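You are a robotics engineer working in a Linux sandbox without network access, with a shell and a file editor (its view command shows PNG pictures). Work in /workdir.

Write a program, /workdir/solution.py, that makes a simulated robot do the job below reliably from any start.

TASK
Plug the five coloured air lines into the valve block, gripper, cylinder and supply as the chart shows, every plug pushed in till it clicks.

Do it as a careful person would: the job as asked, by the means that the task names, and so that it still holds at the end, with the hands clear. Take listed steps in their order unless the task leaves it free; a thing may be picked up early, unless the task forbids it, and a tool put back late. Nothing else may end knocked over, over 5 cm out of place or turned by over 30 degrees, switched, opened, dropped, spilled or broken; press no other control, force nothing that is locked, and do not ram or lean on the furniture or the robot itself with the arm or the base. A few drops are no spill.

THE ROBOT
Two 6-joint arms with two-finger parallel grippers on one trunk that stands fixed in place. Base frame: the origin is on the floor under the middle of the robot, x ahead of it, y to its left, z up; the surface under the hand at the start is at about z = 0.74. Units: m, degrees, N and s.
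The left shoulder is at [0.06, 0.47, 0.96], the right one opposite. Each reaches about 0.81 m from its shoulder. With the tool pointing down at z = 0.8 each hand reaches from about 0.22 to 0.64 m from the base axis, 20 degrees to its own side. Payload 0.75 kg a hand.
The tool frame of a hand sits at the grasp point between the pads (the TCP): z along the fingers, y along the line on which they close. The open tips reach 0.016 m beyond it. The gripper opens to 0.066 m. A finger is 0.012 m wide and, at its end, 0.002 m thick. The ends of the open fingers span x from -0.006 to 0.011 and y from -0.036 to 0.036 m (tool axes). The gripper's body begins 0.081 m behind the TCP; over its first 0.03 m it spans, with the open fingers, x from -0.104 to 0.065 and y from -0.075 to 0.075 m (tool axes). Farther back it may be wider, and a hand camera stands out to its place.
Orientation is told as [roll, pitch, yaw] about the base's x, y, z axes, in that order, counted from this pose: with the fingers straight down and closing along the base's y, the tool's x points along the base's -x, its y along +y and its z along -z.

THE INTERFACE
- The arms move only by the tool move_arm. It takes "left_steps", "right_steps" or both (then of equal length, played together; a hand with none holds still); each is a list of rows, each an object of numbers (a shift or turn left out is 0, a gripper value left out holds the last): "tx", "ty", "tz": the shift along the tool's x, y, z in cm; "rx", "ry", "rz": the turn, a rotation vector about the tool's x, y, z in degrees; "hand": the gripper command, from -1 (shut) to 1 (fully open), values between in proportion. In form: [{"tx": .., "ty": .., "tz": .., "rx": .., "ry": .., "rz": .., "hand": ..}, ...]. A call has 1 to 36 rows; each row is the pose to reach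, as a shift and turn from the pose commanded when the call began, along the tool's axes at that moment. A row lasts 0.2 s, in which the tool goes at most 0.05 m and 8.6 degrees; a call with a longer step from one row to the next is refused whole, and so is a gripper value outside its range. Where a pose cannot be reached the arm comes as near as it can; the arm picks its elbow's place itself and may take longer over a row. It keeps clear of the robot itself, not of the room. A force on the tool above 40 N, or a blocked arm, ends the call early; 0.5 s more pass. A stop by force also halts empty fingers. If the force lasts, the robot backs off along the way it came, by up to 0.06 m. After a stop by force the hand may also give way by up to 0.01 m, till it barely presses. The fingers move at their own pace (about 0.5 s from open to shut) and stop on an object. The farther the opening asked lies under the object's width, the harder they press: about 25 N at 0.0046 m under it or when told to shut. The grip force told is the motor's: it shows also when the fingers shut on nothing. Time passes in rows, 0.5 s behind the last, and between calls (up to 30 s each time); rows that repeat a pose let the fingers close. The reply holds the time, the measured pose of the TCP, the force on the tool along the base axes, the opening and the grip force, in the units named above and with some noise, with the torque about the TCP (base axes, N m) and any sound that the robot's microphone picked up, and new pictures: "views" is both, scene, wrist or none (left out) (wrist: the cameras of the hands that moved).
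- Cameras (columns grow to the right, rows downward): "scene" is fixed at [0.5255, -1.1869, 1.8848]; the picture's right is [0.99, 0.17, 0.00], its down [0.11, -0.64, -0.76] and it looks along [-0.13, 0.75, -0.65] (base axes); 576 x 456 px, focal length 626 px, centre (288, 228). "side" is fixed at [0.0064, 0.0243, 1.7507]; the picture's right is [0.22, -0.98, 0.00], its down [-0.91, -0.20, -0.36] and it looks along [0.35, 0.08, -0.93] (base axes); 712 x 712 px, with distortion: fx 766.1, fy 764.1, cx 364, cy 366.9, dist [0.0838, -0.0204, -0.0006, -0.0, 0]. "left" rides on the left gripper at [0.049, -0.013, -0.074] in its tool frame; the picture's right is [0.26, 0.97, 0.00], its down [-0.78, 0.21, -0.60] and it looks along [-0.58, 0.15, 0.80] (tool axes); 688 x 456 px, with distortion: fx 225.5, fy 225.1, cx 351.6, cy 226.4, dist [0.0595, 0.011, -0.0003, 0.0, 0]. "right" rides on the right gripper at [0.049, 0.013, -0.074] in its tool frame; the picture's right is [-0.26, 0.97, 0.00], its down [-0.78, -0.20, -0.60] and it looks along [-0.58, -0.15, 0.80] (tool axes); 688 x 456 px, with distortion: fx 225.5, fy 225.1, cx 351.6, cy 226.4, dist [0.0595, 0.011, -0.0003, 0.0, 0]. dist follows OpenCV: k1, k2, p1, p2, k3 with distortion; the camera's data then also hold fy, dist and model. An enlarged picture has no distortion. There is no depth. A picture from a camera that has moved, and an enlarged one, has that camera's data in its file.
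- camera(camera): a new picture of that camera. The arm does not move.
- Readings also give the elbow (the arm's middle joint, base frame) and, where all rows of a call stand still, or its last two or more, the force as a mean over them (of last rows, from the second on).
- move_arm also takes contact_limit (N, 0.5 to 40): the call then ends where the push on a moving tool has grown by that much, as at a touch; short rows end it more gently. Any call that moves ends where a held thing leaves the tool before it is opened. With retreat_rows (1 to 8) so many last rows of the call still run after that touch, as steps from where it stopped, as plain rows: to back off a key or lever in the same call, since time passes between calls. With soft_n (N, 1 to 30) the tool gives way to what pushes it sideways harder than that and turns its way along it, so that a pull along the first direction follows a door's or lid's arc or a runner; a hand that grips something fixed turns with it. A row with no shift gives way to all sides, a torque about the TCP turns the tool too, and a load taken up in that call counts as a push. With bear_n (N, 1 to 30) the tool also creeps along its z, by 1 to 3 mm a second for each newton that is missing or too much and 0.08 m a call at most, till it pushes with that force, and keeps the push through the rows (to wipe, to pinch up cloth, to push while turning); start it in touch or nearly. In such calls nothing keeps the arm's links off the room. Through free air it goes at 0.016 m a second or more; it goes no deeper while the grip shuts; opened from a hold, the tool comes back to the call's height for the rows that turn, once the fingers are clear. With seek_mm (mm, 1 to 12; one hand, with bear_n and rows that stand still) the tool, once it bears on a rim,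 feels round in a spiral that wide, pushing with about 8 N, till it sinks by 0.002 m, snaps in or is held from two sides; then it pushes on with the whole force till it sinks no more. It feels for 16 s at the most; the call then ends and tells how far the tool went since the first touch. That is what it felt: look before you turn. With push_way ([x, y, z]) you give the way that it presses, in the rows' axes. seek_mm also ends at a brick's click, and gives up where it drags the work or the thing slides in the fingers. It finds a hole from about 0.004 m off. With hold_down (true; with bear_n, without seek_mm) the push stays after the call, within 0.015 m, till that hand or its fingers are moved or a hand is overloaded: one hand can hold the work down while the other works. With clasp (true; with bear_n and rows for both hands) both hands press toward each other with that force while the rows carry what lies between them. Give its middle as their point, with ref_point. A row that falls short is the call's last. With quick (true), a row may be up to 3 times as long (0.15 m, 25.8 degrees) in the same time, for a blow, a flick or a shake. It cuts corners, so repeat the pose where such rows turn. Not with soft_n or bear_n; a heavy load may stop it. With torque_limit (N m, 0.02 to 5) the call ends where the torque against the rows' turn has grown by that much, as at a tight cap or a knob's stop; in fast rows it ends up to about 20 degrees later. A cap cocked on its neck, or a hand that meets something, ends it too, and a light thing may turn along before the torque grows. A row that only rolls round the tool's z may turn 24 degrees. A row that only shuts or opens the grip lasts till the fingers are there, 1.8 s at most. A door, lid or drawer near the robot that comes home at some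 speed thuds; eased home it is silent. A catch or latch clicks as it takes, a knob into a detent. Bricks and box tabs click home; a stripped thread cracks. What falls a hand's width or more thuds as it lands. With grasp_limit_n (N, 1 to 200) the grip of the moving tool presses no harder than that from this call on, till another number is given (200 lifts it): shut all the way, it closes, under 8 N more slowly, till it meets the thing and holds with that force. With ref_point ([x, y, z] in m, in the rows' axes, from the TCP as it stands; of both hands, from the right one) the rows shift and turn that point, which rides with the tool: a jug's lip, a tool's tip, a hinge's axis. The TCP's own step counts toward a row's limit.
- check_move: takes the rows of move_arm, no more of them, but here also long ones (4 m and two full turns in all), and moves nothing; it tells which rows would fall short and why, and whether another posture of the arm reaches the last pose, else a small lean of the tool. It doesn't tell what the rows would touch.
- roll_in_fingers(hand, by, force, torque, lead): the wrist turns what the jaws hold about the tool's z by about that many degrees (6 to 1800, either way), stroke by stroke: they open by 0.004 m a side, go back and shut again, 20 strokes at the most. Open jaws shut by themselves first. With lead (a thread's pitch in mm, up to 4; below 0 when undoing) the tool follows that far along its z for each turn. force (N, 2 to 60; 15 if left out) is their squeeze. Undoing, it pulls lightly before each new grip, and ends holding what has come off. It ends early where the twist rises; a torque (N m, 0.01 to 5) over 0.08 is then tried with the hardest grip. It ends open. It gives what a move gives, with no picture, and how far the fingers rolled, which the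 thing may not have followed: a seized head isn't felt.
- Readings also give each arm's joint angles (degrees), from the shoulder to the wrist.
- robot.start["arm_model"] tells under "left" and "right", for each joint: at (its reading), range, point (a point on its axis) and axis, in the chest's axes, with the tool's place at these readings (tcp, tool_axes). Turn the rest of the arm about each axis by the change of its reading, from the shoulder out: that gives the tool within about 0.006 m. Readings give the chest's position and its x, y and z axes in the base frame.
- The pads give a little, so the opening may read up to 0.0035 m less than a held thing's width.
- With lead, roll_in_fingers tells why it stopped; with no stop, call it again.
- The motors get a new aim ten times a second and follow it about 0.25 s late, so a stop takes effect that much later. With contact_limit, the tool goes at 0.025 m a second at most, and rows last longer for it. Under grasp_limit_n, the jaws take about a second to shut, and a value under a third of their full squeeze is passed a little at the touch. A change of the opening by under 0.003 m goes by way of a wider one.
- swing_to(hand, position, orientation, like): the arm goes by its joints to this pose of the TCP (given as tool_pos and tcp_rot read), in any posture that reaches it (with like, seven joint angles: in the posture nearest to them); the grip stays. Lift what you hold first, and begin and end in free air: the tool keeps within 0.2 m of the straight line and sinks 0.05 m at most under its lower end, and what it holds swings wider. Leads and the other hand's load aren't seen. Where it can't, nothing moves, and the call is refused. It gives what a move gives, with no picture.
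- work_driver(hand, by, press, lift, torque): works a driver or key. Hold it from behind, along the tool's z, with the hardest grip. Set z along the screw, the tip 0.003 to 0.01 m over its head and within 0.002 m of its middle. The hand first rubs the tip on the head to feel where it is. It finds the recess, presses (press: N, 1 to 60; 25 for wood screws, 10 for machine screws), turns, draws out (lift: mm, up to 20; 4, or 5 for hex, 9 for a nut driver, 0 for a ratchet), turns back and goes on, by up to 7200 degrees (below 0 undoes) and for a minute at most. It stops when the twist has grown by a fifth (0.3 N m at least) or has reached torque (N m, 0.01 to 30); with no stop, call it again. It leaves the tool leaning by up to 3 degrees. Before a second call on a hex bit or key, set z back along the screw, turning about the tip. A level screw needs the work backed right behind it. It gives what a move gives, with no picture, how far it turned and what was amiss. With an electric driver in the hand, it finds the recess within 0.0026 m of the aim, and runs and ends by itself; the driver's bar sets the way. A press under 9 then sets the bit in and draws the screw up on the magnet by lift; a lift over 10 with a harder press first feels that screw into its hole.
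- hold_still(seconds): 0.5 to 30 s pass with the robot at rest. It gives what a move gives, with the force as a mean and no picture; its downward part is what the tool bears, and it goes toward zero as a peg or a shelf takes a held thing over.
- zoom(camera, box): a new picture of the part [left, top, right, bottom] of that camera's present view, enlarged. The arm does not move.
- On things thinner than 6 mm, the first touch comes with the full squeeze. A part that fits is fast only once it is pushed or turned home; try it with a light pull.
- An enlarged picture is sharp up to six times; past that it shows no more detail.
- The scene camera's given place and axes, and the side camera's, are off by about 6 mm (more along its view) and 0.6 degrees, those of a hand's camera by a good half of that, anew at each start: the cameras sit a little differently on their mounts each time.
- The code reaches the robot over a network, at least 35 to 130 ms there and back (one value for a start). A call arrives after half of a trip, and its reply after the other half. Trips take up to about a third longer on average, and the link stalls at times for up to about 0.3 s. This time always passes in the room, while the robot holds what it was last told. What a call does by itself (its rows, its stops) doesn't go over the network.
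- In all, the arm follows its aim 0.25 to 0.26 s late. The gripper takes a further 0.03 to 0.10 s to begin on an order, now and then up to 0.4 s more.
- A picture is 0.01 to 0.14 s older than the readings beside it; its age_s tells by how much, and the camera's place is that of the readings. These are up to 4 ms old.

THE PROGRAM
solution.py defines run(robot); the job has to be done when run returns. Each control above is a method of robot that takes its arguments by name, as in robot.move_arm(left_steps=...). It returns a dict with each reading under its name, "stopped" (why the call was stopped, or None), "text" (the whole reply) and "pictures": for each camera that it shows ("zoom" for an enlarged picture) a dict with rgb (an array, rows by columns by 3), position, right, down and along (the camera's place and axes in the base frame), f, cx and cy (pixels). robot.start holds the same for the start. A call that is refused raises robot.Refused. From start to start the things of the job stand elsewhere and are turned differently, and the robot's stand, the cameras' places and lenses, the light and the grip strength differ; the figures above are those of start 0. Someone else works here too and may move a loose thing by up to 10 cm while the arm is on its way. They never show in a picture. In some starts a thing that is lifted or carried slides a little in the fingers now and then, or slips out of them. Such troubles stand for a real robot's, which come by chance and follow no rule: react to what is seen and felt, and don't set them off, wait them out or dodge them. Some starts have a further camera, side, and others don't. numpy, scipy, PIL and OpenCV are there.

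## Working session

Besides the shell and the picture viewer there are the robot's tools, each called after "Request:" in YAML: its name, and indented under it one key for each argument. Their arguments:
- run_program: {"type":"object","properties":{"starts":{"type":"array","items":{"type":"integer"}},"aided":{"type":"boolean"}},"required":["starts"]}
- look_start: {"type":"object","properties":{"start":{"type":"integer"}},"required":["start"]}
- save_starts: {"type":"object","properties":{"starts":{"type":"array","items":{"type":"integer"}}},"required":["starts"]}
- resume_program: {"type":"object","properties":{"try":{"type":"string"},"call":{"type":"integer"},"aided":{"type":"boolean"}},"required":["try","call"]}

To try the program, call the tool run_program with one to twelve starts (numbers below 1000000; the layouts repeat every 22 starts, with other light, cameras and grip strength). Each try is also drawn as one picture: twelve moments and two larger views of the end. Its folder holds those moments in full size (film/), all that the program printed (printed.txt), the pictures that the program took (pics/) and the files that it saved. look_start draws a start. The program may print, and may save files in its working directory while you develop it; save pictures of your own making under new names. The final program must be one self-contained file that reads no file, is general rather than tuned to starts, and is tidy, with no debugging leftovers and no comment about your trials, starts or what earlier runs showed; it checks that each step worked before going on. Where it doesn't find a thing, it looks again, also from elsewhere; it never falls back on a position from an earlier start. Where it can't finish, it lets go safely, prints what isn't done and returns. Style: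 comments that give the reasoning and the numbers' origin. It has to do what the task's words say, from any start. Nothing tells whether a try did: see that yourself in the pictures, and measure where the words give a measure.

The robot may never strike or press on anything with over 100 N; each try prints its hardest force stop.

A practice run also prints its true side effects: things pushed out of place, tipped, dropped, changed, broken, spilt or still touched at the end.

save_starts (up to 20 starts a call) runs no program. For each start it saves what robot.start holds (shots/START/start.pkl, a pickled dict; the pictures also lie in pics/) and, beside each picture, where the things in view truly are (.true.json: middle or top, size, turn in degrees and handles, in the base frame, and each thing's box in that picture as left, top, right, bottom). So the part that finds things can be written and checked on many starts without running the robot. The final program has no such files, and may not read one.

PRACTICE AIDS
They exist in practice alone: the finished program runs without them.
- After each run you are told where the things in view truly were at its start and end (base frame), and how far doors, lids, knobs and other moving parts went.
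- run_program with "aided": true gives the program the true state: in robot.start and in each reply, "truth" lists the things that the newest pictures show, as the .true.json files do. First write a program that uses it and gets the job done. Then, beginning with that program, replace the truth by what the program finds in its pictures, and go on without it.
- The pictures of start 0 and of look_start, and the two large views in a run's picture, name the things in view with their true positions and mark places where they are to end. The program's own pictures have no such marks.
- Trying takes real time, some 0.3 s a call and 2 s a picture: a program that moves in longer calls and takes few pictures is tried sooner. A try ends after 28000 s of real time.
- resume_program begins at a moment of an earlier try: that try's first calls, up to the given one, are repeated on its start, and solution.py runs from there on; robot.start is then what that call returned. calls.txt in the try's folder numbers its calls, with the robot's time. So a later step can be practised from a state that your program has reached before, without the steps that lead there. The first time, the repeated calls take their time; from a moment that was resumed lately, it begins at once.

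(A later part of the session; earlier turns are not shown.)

View /workdir/runs/041_start340/film.png

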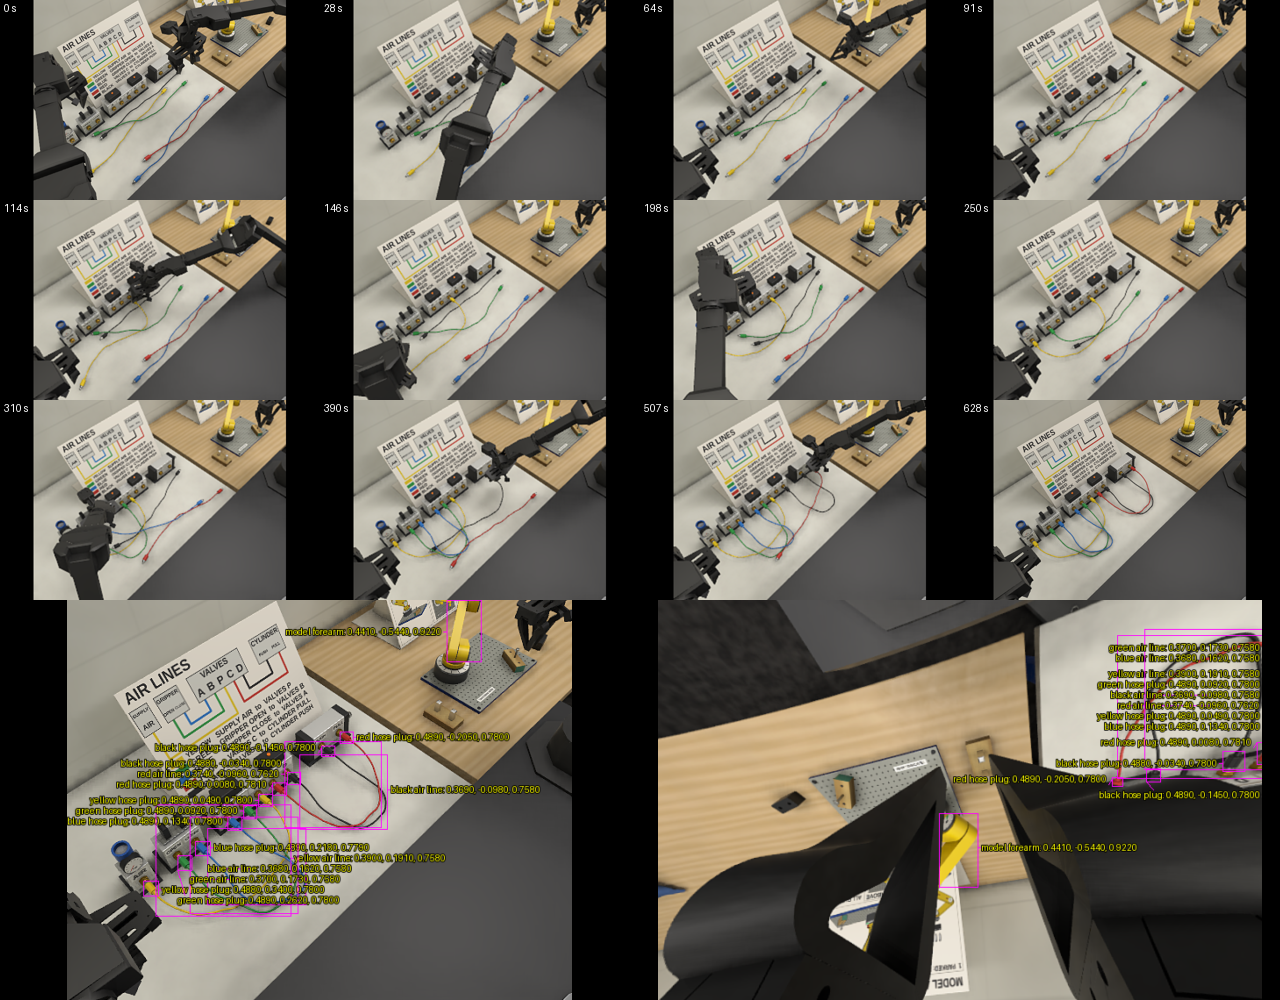

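Request:
run_program:
  starts: [341,342,343,344,345,346,347,348,349,350,351]

```text
start 341: the program ran to its end; ended at 550 s after 420 calls; force stops 0; side effects: none; picture: runs/042_start341/film.png
truly, at the start (base frame, m): red air line middle [0.295, -0.105, 0.743]; red hose plug middle [0.299, 0.133, 0.747], turned -10.0 degrees; red hose plug middle [0.291, -0.342, 0.747], turned -9.0 degrees; blue air line middle [0.401, 0.162, 0.743]; blue hose plug middle [0.457, 0.392, 0.747], turned -22.0 degrees; blue hose plug middle [0.345, -0.069, 0.747], turned -24.0 degrees; yellow air line middle [0.5, -0.031, 0.744]; yellow hose plug middle [0.474, 0.2, 0.747], turned -69.0 degrees; yellow hose plug middle [0.496, -0.264, 0.747], turned 4.0 degrees; black air line middle [0.471, 0.068, 0.746]; black hose plug middle [0.428, 0.301, 0.751], turned -174.0 degrees; black hose plug middle [0.542, -0.159, 0.747], turned 17.0 degrees; green air line middle [0.479, 0.047, 0.743]; green hose plug middle [0.509, 0.279, 0.747], turned -11.0 degrees; green hose plug middle [0.46, -0.187, 0.747], turned -4.0 degrees
truly, at the end (base frame, m): red air line middle [0.423, -0.148, 0.76]; red hose plug middle [0.539, -0.042, 0.78], turned 87.0 degrees; red hose plug middle [0.538, -0.255, 0.78], turned 126.0 degrees; blue air line middle [0.418, 0.129, 0.76]; blue hose plug middle [0.539, 0.168, 0.78], turned 114.0 degrees; blue hose plug middle [0.539, 0.084, 0.781], turned 45.0 degrees; yellow air line middle [0.45, 0.126, 0.758]; yellow hose plug middle [0.539, 0.29, 0.779], turned -90.0 degrees; yellow hose plug middle [0.538, 0.0, 0.78], turned -93.0 degrees; black air line middle [0.429, -0.169, 0.761]; black hose plug middle [0.539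, -0.084, 0.78], turned 90.0 degrees; black hose plug middle [0.539, -0.195, 0.78], turned 92.0 degrees; green air line middle [0.468, 0.082, 0.754]; green hose plug middle [0.539, 0.211, 0.779], turned 80.0 degrees; green hose plug middle [0.539, 0.042, 0.78], turned -88.0 degrees; model forearm middle [0.491, -0.594, 0.922], turned to 120.0 degrees (shut 0.0, open 120.0)
truly, parts that move: model forearm turns from 0 (shut) to 120 (open) degrees: 120 at the start, 120 to 120 on the way, 120 at the end
All ten plugs have clicked in.

start 342: the program ran to its end; ended at 693 s after 523 calls; force stops 1, the hardest at 40 N; side effects: none; picture: runs/042_start342/film.png
truly, at the start (base frame, m): red air line middle [0.297, 0.005, 0.743]; red hose plug middle [0.289, 0.242, 0.747], turned -7.0 degrees; red hose plug middle [0.305, -0.232, 0.747], turned -7.0 degrees; blue air line middle [0.358, 0.13, 0.743]; blue hose plug middle [0.372, 0.366, 0.747], turned -12.0 degrees; blue hose plug middle [0.342, -0.107, 0.747], turned -12.0 degrees; yellow air line middle [0.471, 0.181, 0.743]; yellow hose plug middle [0.497, 0.416, 0.747], turned -19.0 degrees; yellow hose plug middle [0.437, -0.053, 0.747], turned -18.0 degrees; black air line middle [0.479, -0.026, 0.744]; black hose plug middle [0.431, 0.202, 0.747], turned -66.0 degrees; black hose plug middle [0.498, -0.261, 0.747], turned 4.0 degrees; green air line middle [0.515, 0.036, 0.744]; green hose plug middle [0.544, 0.271, 0.747], turned 173.0 degrees; green hose plug middle [0.523, -0.199, 0.747], turned 9.0 degrees; air line chart middle [0.726, -0.042, 0.873], turned -89.0 degrees
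truly, at the end (base frame, m): red air line middle [0.424, -0.096, 0.76]; red hose plug middle [0.539, 0.009, 0.78], turned -95.0 degrees; red hose plug middle [0.539, -0.205, 0.78], turned 87.0 degrees; blue air line middle [0.418, 0.187, 0.761]; blue hose plug middle [0.539, 0.218, 0.78], turned -108.0 degrees; blue hose plug middle [0.539, 0.134, 0.78], turned 44.0 degrees; yellow air line middle [0.441, 0.188, 0.755]; yellow hose plug middle [0.538, 0.339, 0.779], turned 66.0 degrees; yellow hose plug middle [0.538, 0.05, 0.78], turned 76.0 degrees; black air line middle [0.427, -0.12, 0.759]; black hose plug middle [0.539, -0.034, 0.78], turned 95.0 degrees; black hose plug middle [0.539, -0.145, 0.78], turned 74.0 degrees; green air line middle [0.421, 0.182, 0.761]; green hose plug middle [0.539, 0.262, 0.78], turned 91.0 degrees; green hose plug middle [0.539, 0.092, 0.78], turned 90.0 degrees; model forearm middle [0.491, -0.544, 0.922], turned to 120.0 degrees (shut 0.0, open 120.0)
truly, parts that move: model forearm turns from 0 (shut) to 120 (open) degrees: 120 at the start, 120 to 120 on the way, 120 at the end
Trying again, as the fingers did not close on the black hose alone.
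All ten plugs have clicked in.

start 343: the program ran to its end; ended at 670 s after 510 calls; force stops 2, the hardest at 40 N; side effects: none; picture: runs/042_start343/film.png
truly, at the start (base frame, m): red air line middle [0.303, -0.065, 0.743]; red hose plug middle [0.314, 0.172, 0.747], turned -12.0 degrees; red hose plug middle [0.292, -0.302, 0.747], turned -10.0 degrees; blue air line middle [0.352, 0.124, 0.743]; blue hose plug middle [0.414, 0.353, 0.747], turned -23.0 degrees; blue hose plug middle [0.288, -0.105, 0.747], turned -104.0 degrees; yellow air line middle [0.523, -0.052, 0.743]; yellow hose plug middle [0.542, 0.184, 0.747], turned -13.0 degrees; yellow hose plug middle [0.496, -0.287, 0.747], turned -11.0 degrees; black air line middle [0.479, -0.044, 0.744]; black hose plug middle [0.411, 0.183, 0.747], turned 6.0 degrees; black hose plug middle [0.543, -0.272, 0.747], turned -5.0 degrees; green air line middle [0.487, 0.055, 0.744]; green hose plug middle [0.492, 0.292, 0.747], turned -10.0 degrees; green hose plug middle [0.469, -0.182, 0.747], turned -98.0 degrees
truly, at the end (base frame, m): red air line middle [0.424, -0.147, 0.761]; red hose plug middle [0.539, -0.042, 0.781], turned 104.0 degrees; red hose plug middle [0.539, -0.255, 0.78], turned 98.0 degrees; blue air line middle [0.418, 0.124, 0.761]; blue hose plug middle [0.539, 0.168, 0.78], turned 9.0 degrees; blue hose plug middle [0.539, 0.084, 0.781], turned 70.0 degrees; yellow air line middle [0.44, 0.141, 0.762]; yellow hose plug middle [0.538, 0.29, 0.78], turned 104.0 degrees; yellow hose plug middle [0.539, 0.0, 0.78], turned -89.0 degrees; black air line middle [0.42, -0.157, 0.757]; black hose plug middle [0.538, -0.084, 0.78], turned -36.0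 degrees; black hose plug middle [0.539, -0.195, 0.78], turned 129.0 degrees; green air line middle [0.423, 0.116, 0.761]; green hose plug middle [0.538, 0.212, 0.78], turned -94.0 degrees; green hose plug middle [0.539, 0.041, 0.781], turned -88.0 degrees; model forearm middle [0.491, -0.594, 0.922], turned to 120.0 degrees (shut 0.0, open 120.0)
truly, parts that move: model forearm turns from 0 (shut) to 120 (open) degrees: 120 at the start, 120 to 120 on the way, 120 at the end
All ten plugs have clicked in.

start 344: the program ran to its end; ended at 581 s after 433 calls; force stops 0; side effects: none; picture: runs/042_start344/film.png
truly, at the start (base frame, m): red air line middle [0.249, -0.028, 0.743]; red hose plug middle [0.245, 0.21, 0.747], turned -6.0 degrees; red hose plug middle [0.253, -0.265, 0.747], turned -6.0 degrees; blue air line middle [0.28, 0.078, 0.743]; blue hose plug middle [0.307, 0.314, 0.747], turned -12.0 degrees; blue hose plug middle [0.242, -0.156, 0.747], turned -103.0 degrees; yellow air line middle [0.358, 0.048, 0.744]; yellow hose plug middle [0.366, 0.285, 0.747], turned -11.0 degrees; yellow hose plug middle [0.35, -0.189, 0.747], turned -89.0 degrees; black air line middle [0.353, -0.097, 0.743]; black hose plug middle [0.386, 0.138, 0.747], turned -15.0 degrees; black hose plug middle [0.321, -0.332, 0.747], turned -14.0 degrees; green air line middle [0.444, 0.124, 0.743]; green hose plug middle [0.422, 0.361, 0.747], turned -3.0 degrees; green hose plug middle [0.466, -0.112, 0.747], turned -3.0 degrees; air line chart middle [0.703, -0.051, 0.873], turned -92.0 degrees
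truly, at the end (base frame, m): red air line middle [0.373, -0.146, 0.761]; red hose plug middle [0.489, -0.042, 0.78], turned -84.0 degrees; red hose plug middle [0.488, -0.255, 0.78], turned 6.0 degrees; blue air line middle [0.368, 0.127, 0.759]; blue hose plug middle [0.489, 0.168, 0.78], turned 26.0 degrees; blue hose plug middle [0.489, 0.083, 0.779], turned -90.0 degrees; yellow air line middle [0.39, 0.138, 0.759]; yellow hose plug middle [0.489, 0.29, 0.78], turned -86.0 degrees; yellow hose plug middle [0.489, 0.0, 0.78], turned -89.0 degrees; black air line middle [0.368, -0.142, 0.758]; black hose plug middle [0.489, -0.084, 0.78], turned -147.0 degrees; black hose plug middle [0.488, -0.195, 0.78], turned 87.0 degrees; green air line middle [0.428, 0.1, 0.76]; green hose plug middle [0.489, 0.212, 0.78], turned -90.0 degrees; green hose plug middle [0.489, 0.042, 0.78], turned -84.0 degrees; model forearm middle [0.441, -0.594, 0.922], turned to 120.0 degrees (shut 0.0, open 120.0)
truly, parts that move: model forearm turns from 0 (shut) to 120 (open) degrees: 120 at the start, 120 to 120 on the way, 120 at the end
Trying again, as the black plug is not where it was seen.
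All ten plugs have clicked in.

start 345: the program ran to its end; ended at 662 s after 480 calls; force stops 0; side effects: none; picture: runs/042_start345/film.png
truly, at the start (base frame, m): red air line middle [0.296, -0.003, 0.743]; red hose plug middle [0.287, 0.226, 0.747], turned -23.0 degrees; red hose plug middle [0.323, -0.233, 0.747], turned -10.0 degrees; blue air line middle [0.308, 0.149, 0.744]; blue hose plug middle [0.316, 0.385, 0.747], turned -10.0 degrees; blue hose plug middle [0.278, -0.086, 0.747], turned -100.0 degrees; yellow air line middle [0.479, 0.206, 0.744]; yellow hose plug middle [0.417, 0.435, 0.747], turned 12.0 degrees; yellow hose plug middle [0.549, -0.02, 0.747], turned -68.0 degrees; black air line middle [0.443, 0.041, 0.743]; black hose plug middle [0.441, 0.278, 0.747], turned -7.0 degrees; black hose plug middle [0.446, -0.196, 0.747], turned -7.0 degrees; green air line middle [0.533, 0.142, 0.743]; green hose plug middle [0.547, 0.378, 0.747], turned -10.0 degrees; green hose plug middle [0.517, -0.094, 0.747], turned 2.0 degrees; model finger middle [0.405, -0.4, 0.769], turned -90.0 degrees
truly, at the end (base frame, m): red air line middle [0.424, -0.047, 0.76]; red hose plug middle [0.539, 0.058, 0.779], turned -75.0 degrees; red hose plug middle [0.539, -0.155, 0.78], turned 122.0 degrees; blue air line middle [0.419, 0.211, 0.759]; blue hose plug middle [0.539, 0.268, 0.78], turned -3.0 degrees; blue hose plug middle [0.539, 0.184, 0.779], turned 178.0 degrees; yellow air line middle [0.445, 0.257, 0.761]; yellow hose plug middle [0.539, 0.39, 0.78], turned 90.0 degrees; yellow hose plug middle [0.539, 0.1, 0.781], turned 92.0 degrees; black air line middle [0.418, -0.043, 0.757]; black hose plug middle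 [0.539, 0.016, 0.78], turned -87.0 degrees; black hose plug middle [0.538, -0.095, 0.78], turned 71.0 degrees; green air line middle [0.427, 0.218, 0.756]; green hose plug middle [0.538, 0.312, 0.78], turned 88.0 degrees; green hose plug middle [0.539, 0.142, 0.78], turned 101.0 degrees; model forearm middle [0.491, -0.494, 0.922], turned to 120.0 degrees (shut 0.0, open 120.0)
truly, parts that move: model forearm turns from 0 (shut) to 120 (open) degrees: 120 at the start, 120 to 120 on the way, 120 at the end
All ten plugs have clicked in.

start 346: the program ran to its end; ended at 648 s after 484 calls; force stops 0; side effects: none; picture: runs/042_start346/film.png
truly, at the start (base frame, m): red air line middle [0.298, -0.028, 0.743]; red hose plug middle [0.317, 0.208, 0.747], turned -10.0 degrees; red hose plug middle [0.28, -0.265, 0.747], turned -10.0 degrees; blue air line middle [0.355, 0.222, 0.743]; blue hose plug middle [0.387, 0.448, 0.747], turned -6.0 degrees; blue hose plug middle [0.226, 0.054, 0.727], turned -162.0 degrees; yellow air line middle [0.331, -0.029, 0.745]; yellow hose plug middle [0.348, 0.205, 0.747], turned -107.0 degrees; yellow hose plug middle [0.334, -0.265, 0.747], turned -8.0 degrees; black air line middle [0.514, 0.117, 0.744]; black hose plug middle [0.52, 0.349, 0.747], turned 1.0 degrees; black hose plug middle [0.497, -0.115, 0.747], turned 3.0 degrees; green air line middle [0.49, 0.206, 0.743]; green hose plug middle [0.474, 0.442, 0.747], turned 0.0 degrees; green hose plug middle [0.524, -0.028, 0.747], turned 7.0 degrees
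truly, at the end (base frame, m): red air line middle [0.424, -0.095, 0.758]; red hose plug middle [0.539, 0.008, 0.779], turned -61.0 degrees; red hose plug middle [0.539, -0.205, 0.78], turned 128.0 degrees; blue air line middle [0.422, 0.166, 0.756]; blue hose plug middle [0.539, 0.218, 0.779], turned 13.0 degrees; blue hose plug middle [0.539, 0.134, 0.779], turned -164.0 degrees; yellow air line middle [0.451, 0.177, 0.762]; yellow hose plug middle [0.539, 0.34, 0.779], turned -90.0 degrees; yellow hose plug middle [0.538, 0.05, 0.78], turned -90.0 degrees; black air line middle [0.433, -0.126, 0.757]; black hose plug middle [0.539, -0.034, 0.78], turned 88.0 degrees; black hose plug middle [0.539, -0.145, 0.78], turned 104.0 degrees; green air line middle [0.422, 0.171, 0.755]; green hose plug middle [0.539, 0.262, 0.78], turned 3.0 degrees; green hose plug middle [0.539, 0.092, 0.78], turned 91.0 degrees; model forearm middle [0.491, -0.544, 0.922], turned to 120.0 degrees (shut 0.0, open 120.0)
truly, parts that move: model forearm turns from 0 (shut) to 120 (open) degrees: 120 at the start, 120 to 120 on the way, 120 at the end
All ten plugs have clicked in.

start 347: the program ran to its end; ended at 637 s after 486 calls; force stops 1, the hardest at 40 N; side effects: none; picture: runs/042_start347/film.png
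truly, at the start (base frame, m): red air line middle [0.336, -0.066, 0.743]; red hose plug middle [0.318, 0.171, 0.747], turned -4.0 degrees; red hose plug middle [0.354, -0.302, 0.747], turned -4.0 degrees; blue air line middle [0.438, 0.156, 0.743]; blue hose plug middle [0.382, 0.387, 0.747], turned 12.0 degrees; blue hose plug middle [0.491, -0.075, 0.747], turned 4.0 degrees; yellow air line middle [0.399, 0.043, 0.743]; yellow hose plug middle [0.423, 0.279, 0.747], turned -87.0 degrees; yellow hose plug middle [0.374, -0.193, 0.747], turned -12.0 degrees; black air line middle [0.527, -0.017, 0.744]; black hose plug middle [0.488, 0.21, 0.747], turned -70.0 degrees; black hose plug middle [0.516, -0.251, 0.747], turned -11.0 degrees; green air line middle [0.509, 0.104, 0.743]; green hose plug middle [0.551, 0.336, 0.747], turned -19.0 degrees; green hose plug middle [0.467, -0.129, 0.747], turned -15.0 degrees
truly, at the end (base frame, m): red air line middle [0.424, -0.147, 0.758]; red hose plug middle [0.539, -0.042, 0.78], turned 80.0 degrees; red hose plug middle [0.539, -0.255, 0.78], turned 123.0 degrees; blue air line middle [0.45, 0.134, 0.759]; blue hose plug middle [0.539, 0.168, 0.78], turned 28.0 degrees; blue hose plug middle [0.539, 0.084, 0.78], turned 102.0 degrees; yellow air line middle [0.441, 0.153, 0.757]; yellow hose plug middle [0.539, 0.29, 0.779], turned -29.0 degrees; yellow hose plug middle [0.539, -0.001, 0.779], turned -93.0 degrees; black air line middle [0.44, -0.189, 0.758]; black hose plug middle [0.539, -0.084, 0.78], turned -115.0 degrees; black hose plug middle [0.539, -0.195, 0.78], turned 90.0 degrees; green air line middle [0.474, 0.091, 0.755]; green hose plug middle [0.538, 0.211, 0.779], turned 91.0 degrees; green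 hose plug middle [0.539, 0.041, 0.78], turned -88.0 degrees; model forearm middle [0.491, -0.594, 0.922], turned to 120.0 degrees (shut 0.0, open 120.0)
truly, parts that move: model forearm turns from 0 (shut) to 120 (open) degrees: 120 at the start, 120 to 120 on the way, 120 at the end
Trying again, as the plug slipped out.
All ten plugs have clicked in.

start 348: the program ran to its end; ended at 625 s after 456 calls; force stops 0; side effects: none; picture: runs/042_start348/film.png
truly, at the start (base frame, m): red air line middle [0.321, -0.05, 0.743]; red hose plug middle [0.285, 0.185, 0.747], turned 3.0 degrees; red hose plug middle [0.359, -0.284, 0.747], turned 5.0 degrees; blue air line middle [0.33, 0.039, 0.744]; blue hose plug middle [0.353, 0.275, 0.747], turned -6.0 degrees; blue hose plug middle [0.289, -0.194, 0.747], turned -6.0 degrees; yellow air line middle [0.521, 0.118, 0.744]; yellow hose plug middle [0.559, 0.352, 0.747], turned -14.0 degrees; yellow hose plug middle [0.495, -0.118, 0.752], turned -178.0 degrees; black air line middle [0.462, 0.05, 0.744]; black hose plug middle [0.417, 0.283, 0.747], turned 2.0 degrees; black hose plug middle [0.512, -0.182, 0.747], turned 96.0 degrees; green air line middle [0.498, -0.036, 0.743]; green hose plug middle [0.544, 0.195, 0.747], turned -15.0 degrees; green hose plug middle [0.449, -0.268, 0.747], turned -16.0 degrees
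truly, at the end (base frame, m): red air line middle [0.424, -0.147, 0.759]; red hose plug middle [0.539, -0.042, 0.78], turned 86.0 degrees; red hose plug middle [0.539, -0.255, 0.78], turned 98.0 degrees; blue air line middle [0.418, 0.126, 0.759]; blue hose plug middle [0.538, 0.168, 0.78], turned -82.0 degrees; blue hose plug middle [0.539, 0.084, 0.78], turned -162.0 degrees; yellow air line middle [0.439, 0.142, 0.761]; yellow hose plug middle [0.539, 0.29, 0.78], turned -94.0 degrees; yellow hose plug middle [0.539, 0.0, 0.78], turned -86.0 degrees; black air line middle [0.433, -0.178, 0.758]; black hose plug middle [0.538, -0.084, 0.78], turned 75.0 degrees; black hose plug middle [0.539, -0.195, 0.78], turned 94.0 degrees; green air line middle [0.422, 0.113, 0.756]; green hose plug middle [0.539, 0.212, 0.78], turned 90.0 degrees; green hose plug middle [0.539, 0.042, 0.78], turned -91.0 degrees; model forearm middle [0.491, -0.594, 0.922], turned to 120.0 degrees (shut 0.0, open 120.0)
truly, parts that move: model forearm turns from 0 (shut) to 120 (open) degrees: 120 at the start, 120 to 120 on the way, 120 at the end
All ten plugs have clicked in.

start 349: the program ran to its end; ended at 664 s after 479 calls; force stops 0; side effects: none; picture: runs/042_start349/film.png
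truly, at the start (base frame, m): red air line middle [0.344, -0.035, 0.743]; red hose plug middle [0.363, 0.202, 0.747], turned -13.0 degrees; red hose plug middle [0.325, -0.271, 0.747], turned -13.0 degrees; blue air line middle [0.483, 0.219, 0.744]; blue hose plug middle [0.434, 0.451, 0.747], turned 5.0 degrees; blue hose plug middle [0.543, -0.011, 0.747], turned -61.0 degrees; yellow air line middle [0.504, 0.012, 0.743]; yellow hose plug middle [0.503, 0.248, 0.747], turned -80.0 degrees; yellow hose plug middle [0.491, -0.224, 0.747], turned 9.0 degrees; black air line middle [0.475, -0.062, 0.745]; black hose plug middle [0.433, 0.171, 0.747], turned -170.0 degrees; black hose plug middle [0.547, -0.286, 0.747], turned 22.0 degrees; green air line middle [0.511, 0.216, 0.743]; green hose plug middle [0.572, 0.445, 0.747], turned -18.0 degrees; green hose plug middle [0.45, -0.014, 0.747], turned -28.0 degrees; air line chart middle [0.754, 0.125, 0.873], turned -97.0 degrees
truly, at the end (base frame, m): red air line middle [0.424, -0.097, 0.759]; red hose plug middle [0.539, 0.008, 0.779], turned -69.0 degrees; red hose plug middle [0.539, -0.205, 0.78], turned 113.0 degrees; blue air line middle [0.465, 0.193, 0.758]; blue hose plug middle [0.539, 0.218, 0.78], turned -1.0 degrees; blue hose plug middle [0.538, 0.134, 0.78], turned 94.0 degrees; yellow air line middle [0.452, 0.17, 0.759]; yellow hose plug middle [0.538, 0.339, 0.779], turned -90.0 degrees; yellow hose plug middle [0.538, 0.05, 0.78], turned -89.0 degrees; black air line middle [0.425, -0.121, 0.758]; black hose plug middle [0.538, -0.034, 0.78], turned 88.0 degrees; black hose plug middle [0.539, -0.145, 0.78], turned 92.0 degrees; green air line middle [0.475, 0.174, 0.759]; green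 hose plug middle [0.539, 0.262, 0.779], turned -87.0 degrees; green hose plug middle [0.538, 0.092, 0.779], turned 122.0 degrees; model forearm middle [0.492, -0.544, 0.922], turned to 120.0 degrees (shut 0.0, open 120.0)
truly, parts that move: model forearm turns from 0 (shut) to 120 (open) degrees: 120 at the start, 120 to 120 on the way, 120 at the end
Trying again, as the yellow plug is not where it was seen.
All ten plugs have clicked in.

start 350: the program ran to its end; ended at 570 s after 437 calls; force stops 1, the hardest at 40 N; side effects: none; picture: runs/042_start350/film.png
truly, at the start (base frame, m): red air line middle [0.298, -0.076, 0.743]; red hose plug middle [0.28, 0.16, 0.747], turned -4.0 degrees; red hose plug middle [0.317, -0.313, 0.747], turned -4.0 degrees; blue air line middle [0.38, 0.085, 0.743]; blue hose plug middle [0.393, 0.322, 0.747], turned -8.0 degrees; blue hose plug middle [0.367, -0.152, 0.747], turned -7.0 degrees; yellow air line middle [0.359, -0.074, 0.743]; yellow hose plug middle [0.36, 0.164, 0.747], turned -6.0 degrees; yellow hose plug middle [0.362, -0.311, 0.747], turned -5.0 degrees; black air line middle [0.424, -0.023, 0.743]; black hose plug middle [0.422, 0.214, 0.747], turned -7.0 degrees; black hose plug middle [0.427, -0.261, 0.747], turned -7.0 degrees; green air line middle [0.461, 0.101, 0.743]; green hose plug middle [0.451, 0.338, 0.747], turned -5.0 degrees; green hose plug middle [0.473, -0.136, 0.747], turned -5.0 degrees
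truly, at the end (base frame, m): red air line middle [0.423, -0.147, 0.76]; red hose plug middle [0.539, -0.042, 0.78], turned 90.0 degrees; red hose plug middle [0.538, -0.255, 0.78], turned 45.0 degrees; blue air line middle [0.418, 0.129, 0.759]; blue hose plug middle [0.539, 0.168, 0.779], turned 10.0 degrees; blue hose plug middle [0.539, 0.084, 0.78], turned -127.0 degrees; yellow air line middle [0.436, 0.144, 0.761]; yellow hose plug middle [0.538, 0.29, 0.78], turned -89.0 degrees; yellow hose plug middle [0.539, 0.0, 0.78], turned -92.0 degrees; black air line middle [0.426, -0.166, 0.757]; black hose plug middle [0.539, -0.084, 0.78], turned -59.0 degrees; black hose plug middle [0.538, -0.195, 0.78], turned 131.0 degrees; green air line middle [0.424, 0.108, 0.756]; green hose plug middle [0.539, 0.212, 0.78], turned -12.0 degrees; green hose plug middle [0.539, 0.042, 0.78], turned -90.0 degrees; model forearm middle [0.491, -0.594, 0.922], turned to 120.0 degrees (shut 0.0, open 120.0)
truly, parts that move: model forearm turns from 0 (shut) to 120 (open) degrees: 120 at the start, 120 to 120 on the way, 120 at the end
All ten plugs have clicked in.

start 351: the program ran to its end; ended at 615 s after 462 calls; force stops 0; side effects: none; picture: runs/042_start351/film.png
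truly, at the start (base frame, m): red air line middle [0.289, -0.088, 0.743]; red hose plug middle [0.252, 0.146, 0.747], turned 4.0 degrees; red hose plug middle [0.321, -0.324, 0.747], turned 2.0 degrees; blue air line middle [0.327, 0.019, 0.743]; blue hose plug middle [0.348, 0.254, 0.747], turned -16.0 degrees; blue hose plug middle [0.324, -0.219, 0.747], turned -5.0 degrees; yellow air line middle [0.467, -0.017, 0.744]; yellow hose plug middle [0.481, 0.219, 0.747], turned -14.0 degrees; yellow hose plug middle [0.437, -0.252, 0.747], turned -22.0 degrees; black air line middle [0.366, 0.036, 0.743]; black hose plug middle [0.366, 0.273, 0.747], turned -8.0 degrees; black hose plug middle [0.366, -0.201, 0.747], turned -8.0 degrees; green air line middle [0.442, -0.075, 0.743]; green hose plug middle [0.409, 0.159, 0.747], turned -7.0 degrees; green hose plug middle [0.481, -0.308, 0.747], turned -5.0 degrees; air line chart middle [0.699, -0.016, 0.873], turned -93.0 degrees
truly, at the end (base frame, m): red air line middle [0.374, -0.147, 0.76]; red hose plug middle [0.489, -0.042, 0.78], turned -31.0 degrees; red hose plug middle [0.489, -0.255, 0.78], turned 132.0 degrees; blue air line middle [0.368, 0.127, 0.759]; blue hose plug middle [0.489, 0.168, 0.78], turned 68.0 degrees; blue hose plug middle [0.489, 0.083, 0.78], turned -87.0 degrees; yellow air line middle [0.39, 0.143, 0.757]; yellow hose plug middle [0.489, 0.29, 0.78], turned 57.0 degrees; yellow hose plug middle [0.489, 0.0, 0.78], turned 94.0 degrees; black air line middle [0.372, -0.158, 0.757]; black hose plug middle [0.489, -0.084, 0.78], turned -30.0 degrees; black hose plug middle [0.488, -0.195, 0.78], turned -58.0 degrees; green air line middle [0.372, 0.113, 0.758]; green hose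 plug middle [0.489, 0.212, 0.78], turned 24.0 degrees; green hose plug middle [0.489, 0.042, 0.78], turned -87.0 degrees; model forearm middle [0.441, -0.594, 0.922], turned to 120.0 degrees (shut 0.0, open 120.0)
truly, parts that move: model forearm turns from 0 (shut) to 120 (open) degrees: 120 at the start, 120 to 120 on the way, 120 at the end
All ten plugs have clicked in.
```

```bash
cd /workdir && cmp solution.py bak/016/solution.py && cat src/00_head.py src/05_job.py src/10_arm.py src/25_hand.py
```

```text
"""Plug the five coloured air lines into their ports, as the chart shows.

1. Each hand looks at the row of ports from several postures. That places the row, and tells how
   far the hand truly is from its readings.
2. Both hands look down on the table. In a map of it the plugs are found and the hoses traced.
3. One move is made: a plug is taken to its port and pushed in till its latch is heard, or, if it
   is hemmed in, it is first brought into the open. Then the table is looked at anew, so whatever
   has slipped, come out or been moved is simply found again.
4. When all ten are in, each is looked at closely, and pressed home if it stands out.

Lengths are in m, angles in radians and forces in N, unless they are said to be otherwise.
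A pose is the tool's place p and axes R in the base frame.
"""

import collections
import copy
import functools
import itertools
import math

import cv2
import numpy as np
from scipy import ndimage, sparse
from scipy.optimize import least_squares
from scipy.sparse.csgraph import dijkstra
from scipy.spatial import cKDTree
from scipy.spatial.transform import Rotation

# ---- The job ---------------------------------------------------------------------------------------

# The ports in the order in which they stand, and in which the chart draws them, from left to
# right, each with its distance (m) along the row from the first; measured on the units.
PORTS = {"AIR": 0.0, "OPEN": 0.0786, "CLOSE": 0.1226, "A": 0.2076, "B": 0.2496, "P": 0.2916,
         "C": 0.3336, "D": 0.3756, "PUSH": 0.4866, "PULL": 0.5466}
ALONG = np.array(list(PORTS.values()))
# The chart's five lines.
LINES = {"yellow": ("AIR", "P"), "green": ("OPEN", "B"), "blue": ("CLOSE", "A"),
         "red": ("C", "PULL"), "black": ("D", "PUSH")}
RIGHT_LINES = ("red", "black")    # their ports make up the right half of the row
TABLE = 0.740
PORT_Z = TABLE + 0.040      # all ports are level, at this height
LYING_Z = TABLE + 0.007     # a plug is 14 mm across its flats
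SEATED = -0.0135            # a seated plug's middle, from the mouth: its nipple is 9 mm deep
# ---- Geometry and kinematics -----------------------------------------------------------------------

def rx(a):
    c, s = math.cos(a), math.sin(a)
    return np.array([[1, 0, 0], [0, c, -s], [0, s, c]])


def ry(a):
    c, s = math.cos(a), math.sin(a)
    return np.array([[c, 0, s], [0, 1, 0], [-s, 0, c]])


def rz(a):
    c, s = math.cos(a), math.sin(a)
    return np.array([[c, -s, 0], [s, c, 0], [0, 0, 1]])


def turn(vector):
    return cv2.Rodrigues(np.asarray(vector, float))[0]


def turn_vector(R):
    return Rotation.from_matrix(R).as_rotvec()


def unit(v):
    v = np.asarray(v, float)
    return v / np.linalg.norm(v, axis=-1, keepdims=True)


def wrap(a):
    return (a + math.pi) % (2 * math.pi) - math.pi


DOWN = np.diag([-1.0, 1.0, -1.0])   # the tool's axes with the fingers straight down


def attitude(yaw, tilt=0.0, lean=0.0):
    """Tool axes for a plug that points along yaw: the fingers slant toward its tip by tilt,
    and the hand leans about the plug's axis, to the plug's right, by lean (radians)."""
    return rz(yaw) @ rx(lean) @ ry(-tilt) @ DOWN


class Chain:
    """Kinematics of one arm: waist, shoulder, elbow and a wrist whose three axes meet."""

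    def __init__(self, model, chest):
        used = [0, 1, 3, 4, 5, 6]    # the third of the seven joints is fixed
        point = np.array(model["point"])[used]
        at = np.radians(model["at"])[used]
        mirror = np.sign(model["axis"][0][2])
        self.sign = np.array([mirror, 1, 1, mirror, 1, mirror])    # one arm reads its rolls the other way
        self.range = np.radians(model["range"])[used]
        self.shoulder = point[1] + chest
        upper = point[2] - point[1]
        self.upper = np.linalg.norm(upper)
        self.fore = np.linalg.norm(point[4] - point[2])
        self.hand = np.linalg.norm(np.array(model["tcp"]) - point[4])
        out = rz(mirror * at[0]).T @ upper
        self.bend = math.atan2(out[0], out[2]) - at[1]   # the upper arm's slant at reading 0

    def forward(self, q):
        a = q * self.sign
        waist = rz(a[0])
        fore = waist @ ry(a[1] + a[2])
        R = fore @ rz(a[3]) @ ry(a[4]) @ rz(a[5])
        elbow = self.shoulder + self.upper * (waist @ ry(a[1] + self.bend))[:, 2]
        return elbow + self.fore * fore[:, 2] + self.hand * R[:, 2], R

    def stretch(self, p, R):
        """How far the wrist is from the shoulder, as a share of the straight arm."""
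        return np.linalg.norm(p - self.hand * R[:, 2] - self.shoulder) / (self.upper + self.fore)

    def inverse(self, p, R):
        """Elbow-up joints for a pose; out of reach, those of the straight arm."""
        w = p - self.hand * R[:, 2] - self.shoulder
        waist = math.atan2(w[1], w[0])
        d = min(np.linalg.norm(w), self.upper + self.fore - 1e-6)
        inner = math.acos(np.clip((self.upper ** 2 + d * d - self.fore ** 2) / (2 * self.upper * d), -1, 1))
        outer = math.acos(np.clip((self.fore ** 2 + d * d - self.upper ** 2) / (2 * self.fore * d), -1, 1))
        line = math.atan2(math.hypot(w[0], w[1]), w[2])
        shoulder, fore = line - inner - self.bend, line + outer
        M = (rz(waist) @ ry(fore)).T @ R
        return self.sign * [waist, shoulder, fore - shoulder, math.atan2(M[1, 2], M[0, 2]),
                            math.acos(np.clip(M[2, 2], -1, 1)), math.atan2(M[2, 1], -M[2, 0])]
# ---- An arm with its hand and camera ---------------------------------------------------------------

OPEN = 0.066
STIFFNESS = np.array([120, 600, 560, 50, 120, 25])    # N m per radian: the motors' torque over their lag
TIP = np.array([0.004, 0.0, 0.0148])    # the middle of the fingers' ends, in the tool frame
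PLATFORM = np.array([0.163, 0.82])      # x and z of the edge of the robot's own platform

# What the readings may be off by: six joint offsets, six sags per unit of load and the camera's
# three turns on its mount, and the fingers' place on the wrist. Together they make up the 2 to
# 6 degrees and the few millimetres that the robot's description speaks of.
ERROR_SIZES = np.append(np.radians([0.6, 0.5, 0.5, 2.5, 2.5, 2.5, 1e-3, 1.2, 1.2, 0.4, 0.4, 1e-3, 0.4, 0.4, 0.1]),
                        [0.001] * 3)


def finger(width, side):
    """Corners of one finger's last 55 mm in the tool frame, as fitted to its outline."""
    corners = np.array([[9.0, -0.3, 14.8], [-0.9, -0.3, 14.8], [9.0, 1.2, 14.8], [-0.9, 1.2, 14.8],
                        [17.0, 5.5, -40.2], [-21.4, 5.5, -40.2], [18.7, 29.0, -40.2], [-21.4, 29.0, -40.2]]) / 1000
    return (corners + [0, width / 2, 0]) * [1, side, 1]


def lattice(x, y, z, gap=0.013):
    """Points on the faces of a box, given in mm."""
    axes = [np.linspace(a / 1000, b / 1000, 2 + int((b - a) / 1000 / gap)) for a, b in (x, y, z)]
    points = np.stack(np.meshgrid(*axes), -1).reshape(-1, 3)
    return points[((points == points.min(0)) | (points == points.max(0))).any(1)]


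@functools.lru_cache(None)
def hand_points(width, own):
    """Points on the fingers and on the rest of the gripper, in the tool frame."""
    fingers = []
    for side in (1, -1):
        corners = finger(width, side)
        for share in np.linspace(0, 1, 9):
            level = (1 - share) * corners[:4] + share * corners[4:]
            fingers += [level, (level[::2] + level[1::2]) / 2]
    half = 500 * width
    rest = [lattice((-28, 28), (half + 8, half + 29), (-74, -48)),      # knuckles
            lattice((-28, 28), (-half - 29, -half - 8), (-74, -48)),
            lattice((-19, 19), (-75, 75), (-95, -74)),                  # rail
            lattice((-42, 25), (-30, 30), (-110, -85), 0.02),           # motor
            lattice((-118, -62), (-25, 25), (-112, -88), 0.02),         # housing in front
            lattice((38, 64), (-13 * own - 12, -13 * own + 12), (-85, -73), 0.02)]    # camera
    return np.vstack(fingers), np.vstack(rest)


def uncovered(view, solids, margin=0.0008):
    """An image that is 0 where these convex solids, or the margin round them, hide the scene."""
    mask = np.ones(view.rgb.shape[:2], np.float32)
    for corners in solids:
        hull = cv2.convexHull(np.round(view.project(corners)).astype(np.int32))
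        cv2.fillConvexPoly(mask, hull, 0)
        cv2.polylines(mask, [hull], True, 0, 1 + int(2 * margin * view.f / 0.09))    # 0.09 m from the lens
    return mask


class Failed(Exception):
    """A step did not work; the text says how that showed."""


class Arm:
    """One arm with its camera. Poses are true ones: the readings' errors are taken out."""

    def __init__(self, robot, side):
        self.robot, self.side = robot, side
        self.own = 1 if side == "left" else -1      # toward its own side of the table, along y
        self.chain = Chain(robot.start["arm_model"][side], np.array(robot.start["chest position"]))
        self.rest = np.array([0.25, 0.45 * self.own, 1.05]), attitude(0)    # out of the other's way and sight
        p, R = self.read(robot.start)
        place, axes = camera_pose(robot.start["pictures"][side])
        self.mount = R.T @ (place - p), R.T @ axes  # the camera in the tool frame, as told
        self.true_mount = self.mount                # and as the fingers show it
        self.errors = np.zeros(len(ERROR_SIZES))
        self.aim = self.joints.copy()               # the joints of the commanded pose
        self.heard = ""                             # the sounds since this was last emptied

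    def read(self, reply):
        p = np.array(reply[self.side + "_tool_pos"])
        R = Rotation.from_euler("xyz", reply[self.side + "_tcp_rot"], degrees=True).as_matrix() @ DOWN
        self.joints = self.chain.inverse(p, R)      # finer than the joint angles told
        self.width = reply[self.side + "_width"]
        self.force = np.array(reply[self.side + "_ft_force"])
        return p, R

    def bent(self, joints, errors):
        """How far the links truly are from these joint readings: an offset, and sag under gravity."""
        a = joints * self.chain.sign
        fore = self.chain.fore * math.sin(a[1] + a[2])
        upper = self.chain.upper * math.sin(a[1] + self.chain.bend)
        down = -(ry(a[1] + a[2]) @ rz(a[3]))[2]
        hand = np.cross(ry(a[4])[:, 2], down)
        load = np.array([0, upper + fore, fore, hand[2], hand[1], 0])
        return (errors[:6] + errors[6:12] * load) * self.chain.sign

    def pose(self, joints=None, errors=None):
        joints = self.joints if joints is None else joints
        errors = self.errors if errors is None else errors
        p, R = self.chain.forward(joints + self.bent(joints, errors))
        return p + R @ errors[15:], R

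    def joints_for(self, p, R):
        joints = self.chain.inverse(p - R @ self.errors[15:], R)
        return joints - self.bent(joints, self.errors)

    def reaches(self, p, R):
        """With a margin to the joints' ends, and to a straight arm or wrist, where they race.
        The robot also keeps the hand, as it reads it, 20 mm from its platform."""
        joints, margin = self.joints_for(p, R), math.radians(5)
        if p[0] < 0.33 and p[2] < 0.88:
            read, axes = self.chain.forward(joints)
            points = np.vstack(hand_points(0.026, self.own)) @ axes.T + read
            if np.linalg.norm(np.maximum(points[:, ::2] - PLATFORM, 0), axis=1).min() < 0.02:
                return False
        return (self.chain.stretch(p, R) < 0.985 and joints[4] > 2 * margin
                and (joints > self.chain.range[:, 0] + margin).all() and (joints < self.chain.range[:, 1] - margin).all())

    def camera(self, joints=None, errors=None):
        errors = self.errors if errors is None else errors
        p, R = self.pose(joints, errors)
        twist = R @ turn(errors[12:15])    # about the fingertips, which stay where they were seen
        return p + R @ TIP + twist @ (self.true_mount[0] - TIP), twist @ self.true_mount[1]

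    def look(self, box):
        """An enlarged picture; box is as for the left hand's camera, and mirrored for the right."""
        if self.own < 0:
            middle = self.robot.start["pictures"][self.side]["cx"]
            box = [2 * middle - box[2], box[1], 2 * middle - box[0], box[3]]
        picture = self.robot.zoom(camera=self.side, box=[int(b) for b in box])["pictures"]["zoom"]
        place, axes = camera_pose(picture)
        R = axes @ self.mount[1].T
        self.joints = self.chain.inverse(place - R @ self.mount[0], R)    # the arm creeps a little after a move
        view = View(picture, *self.camera())
        view.joints, view.tool = self.joints, self.pose()
        p, R = view.tool
        view.seen = uncovered(view, [finger(self.width, side) @ R.T + p for side in (1, -1)])
        return view

    def lag(self, joints):
        """How far the command leads each joint when that turns down and when it turns up.

        Friction holds a joint till its command is this far ahead (degrees, from the readings);
        the shoulder also hangs under its command, the more the farther it reaches."""
        p, R = self.chain.forward(joints)
        reach = np.linalg.norm((p - self.chain.hand * R[:, 2] - self.chain.shoulder)[:2])
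        return np.radians([-0.15, -2.4 * reach, -0.5, -0.22, -0.3, -0.17]), np.radians([0.15, 0.45, 0.5, 0.22, 0.3, 0.17])

    def follow(self, path, width=None, may_stop=False):
        """Run through these joint readings, a row each, leading every joint by its friction."""
        path = np.array(path)
        travel = np.abs(np.diff(np.vstack([self.joints, path]), axis=0)).sum(0)
        far = travel > math.radians(1.5)
        lead, last, aims = self.aim - self.joints, self.joints, []
        for joints in path:
            down, up = self.lag(joints)
            way = np.where(np.abs(joints - last) > math.radians(0.08), np.sign(joints - last), 0)
            # On a short way a joint that has needed more lead than that keeps it.
            lead = np.where(way > 0, np.where(far, up, np.maximum(lead, up)),
                            np.where(way < 0, np.where(far, down, np.minimum(lead, down)), lead))
            last = np.where(way != 0, joints, last)
            aims.append(joints + lead)
        stopped = self.command(aims, width)
        if not stopped:
            # The commanded pose is never told, so long moves pull its estimate toward the known lag.
            self.aim += 0.4 * far * (self.joints + lead - self.aim)
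        elif not may_stop:
            raise Failed("the plug slipped out" if "left the tool" in stopped else "the arm was stopped")

    def command(self, aims, width=None, **options):
        """Send the commanded joints as rows, split where a row would be over 50 mm or 8.6 degrees.
        Gives why the arm was stopped, or None."""
        def split(a, b):
            (p0, R0), (p1, R1) = self.chain.forward(a), self.chain.forward(b)
            if np.linalg.norm(p1 - p0) < 0.048 and np.linalg.norm(turn_vector(R0.T @ R1)) < math.radians(8.3):
                return [b]
            return split(a, (a + b) / 2) + split((a + b) / 2, b)

        poses = [pose for a, b in zip([self.aim, *aims], aims) for pose in split(a, b)]
        for first in range(0, len(poses), 36):
            p0, R0 = self.chain.forward(self.aim)
            batch, rows = poses[first:first + 36], []
            for joints in batch:
                p, R = self.chain.forward(joints)
                step = [*(100 * (p - p0) @ R0), *np.degrees(turn_vector(R0.T @ R))]
                rows.append(dict(zip(("tx", "ty", "tz", "rx", "ry", "rz"), map(float, step))))
                if width is not None:
                    rows[-1]["hand"] = float(np.clip(2 * width / OPEN - 1, -1, 1))
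            reply = self.robot.move_arm(**{self.side + "_steps": rows}, **options)
            self.read(reply)
            self.aim = batch[-1].copy()
            self.heard += reply.get("heard", "")
            if "now the measured one" in reply["text"]:    # a stop resets the command
                self.aim = self.joints.copy()
            elif "out of reach" in reply["text"] and np.abs(self.aim - self.joints).max() > math.radians(1.5):
                self.aim = self.joints + np.mean(self.lag(self.joints), 0)
            if reply["stopped"]:
                return reply["stopped"]
        return None

    def grip(self, width, force=200):
        """Move the fingers only; 200 N means no limit."""
        return self.command([self.aim], width, grasp_limit_n=force)

    def relax(self):
        """Stay here, and press on nothing."""
        self.command([self.joints + np.mean(self.lag(self.joints), 0)])

    def give(self, joints, force):
        """How far the joints yield when the fingertips push with this force."""
        tip = lambda joints: (lambda p, R: p + R @ TIP)(*self.chain.forward(joints))
        levers = np.array([tip(joints + step) - tip(joints) for step in 1e-4 * np.eye(6)]) / 1e-4
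        return levers @ force / STIFFNESS

    def swing(self, p, R, **options):
        """By the joints, which keeps within reach all the way; both ends must be high and clear."""
        goal = self.joints_for(p, R)
        self.follow(self.joints + eased(self.rows_to(p, R, 0.04))[:, None] * (goal - self.joints), **options)

    def rows_to(self, p, R, step):
        """How many rows of at most this length, and 7 degrees, it takes to a pose."""
        p0, R0 = self.pose()
        return int(max(np.linalg.norm(p - p0) / step, np.linalg.norm(turn_vector(R0.T @ R)) / math.radians(7))) + 1

    def slide(self, p, R, step=0.02, **options):
        """In a straight line."""
        p0, R0 = self.pose()
        twist = turn_vector(R0.T @ R)
        path = [self.joints_for(p0 + t * (p - p0), R0 @ turn(t * twist)) for t in eased(self.rows_to(p, R, step))]
        # A wrist that comes to its stop stays there rather than going round the other way.
        self.follow(np.unwrap([self.joints, *path], axis=0)[1:].clip(*self.chain.range.T), **options)

    def settle(self, p, R, within, **options):
        """Slide to a pose till the arm is within (x, y, z) of it, as each move scatters by 1 mm,
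        or till the table bears the fingers: friction alone reads under 8 N upward."""
        for _ in range(4):
            self.slide(p, R, **options)
            if self.force[2] > 9:
                self.relax()
                break
            if (np.abs(self.pose()[0] - p) < within).all():
                break

    def back_off(self, distance, **options):
        """Draw the fingers out the way that they point."""
        p, R = self.pose()
        self.slide(p - distance * R[:, 2], R, step=0.015, **options)


def eased(count):
    """Shares of the way for so many rows, the last split in two so that the arm arrives gently."""
    return np.append(np.arange(1, count), [count - 0.3, count]) / count
```

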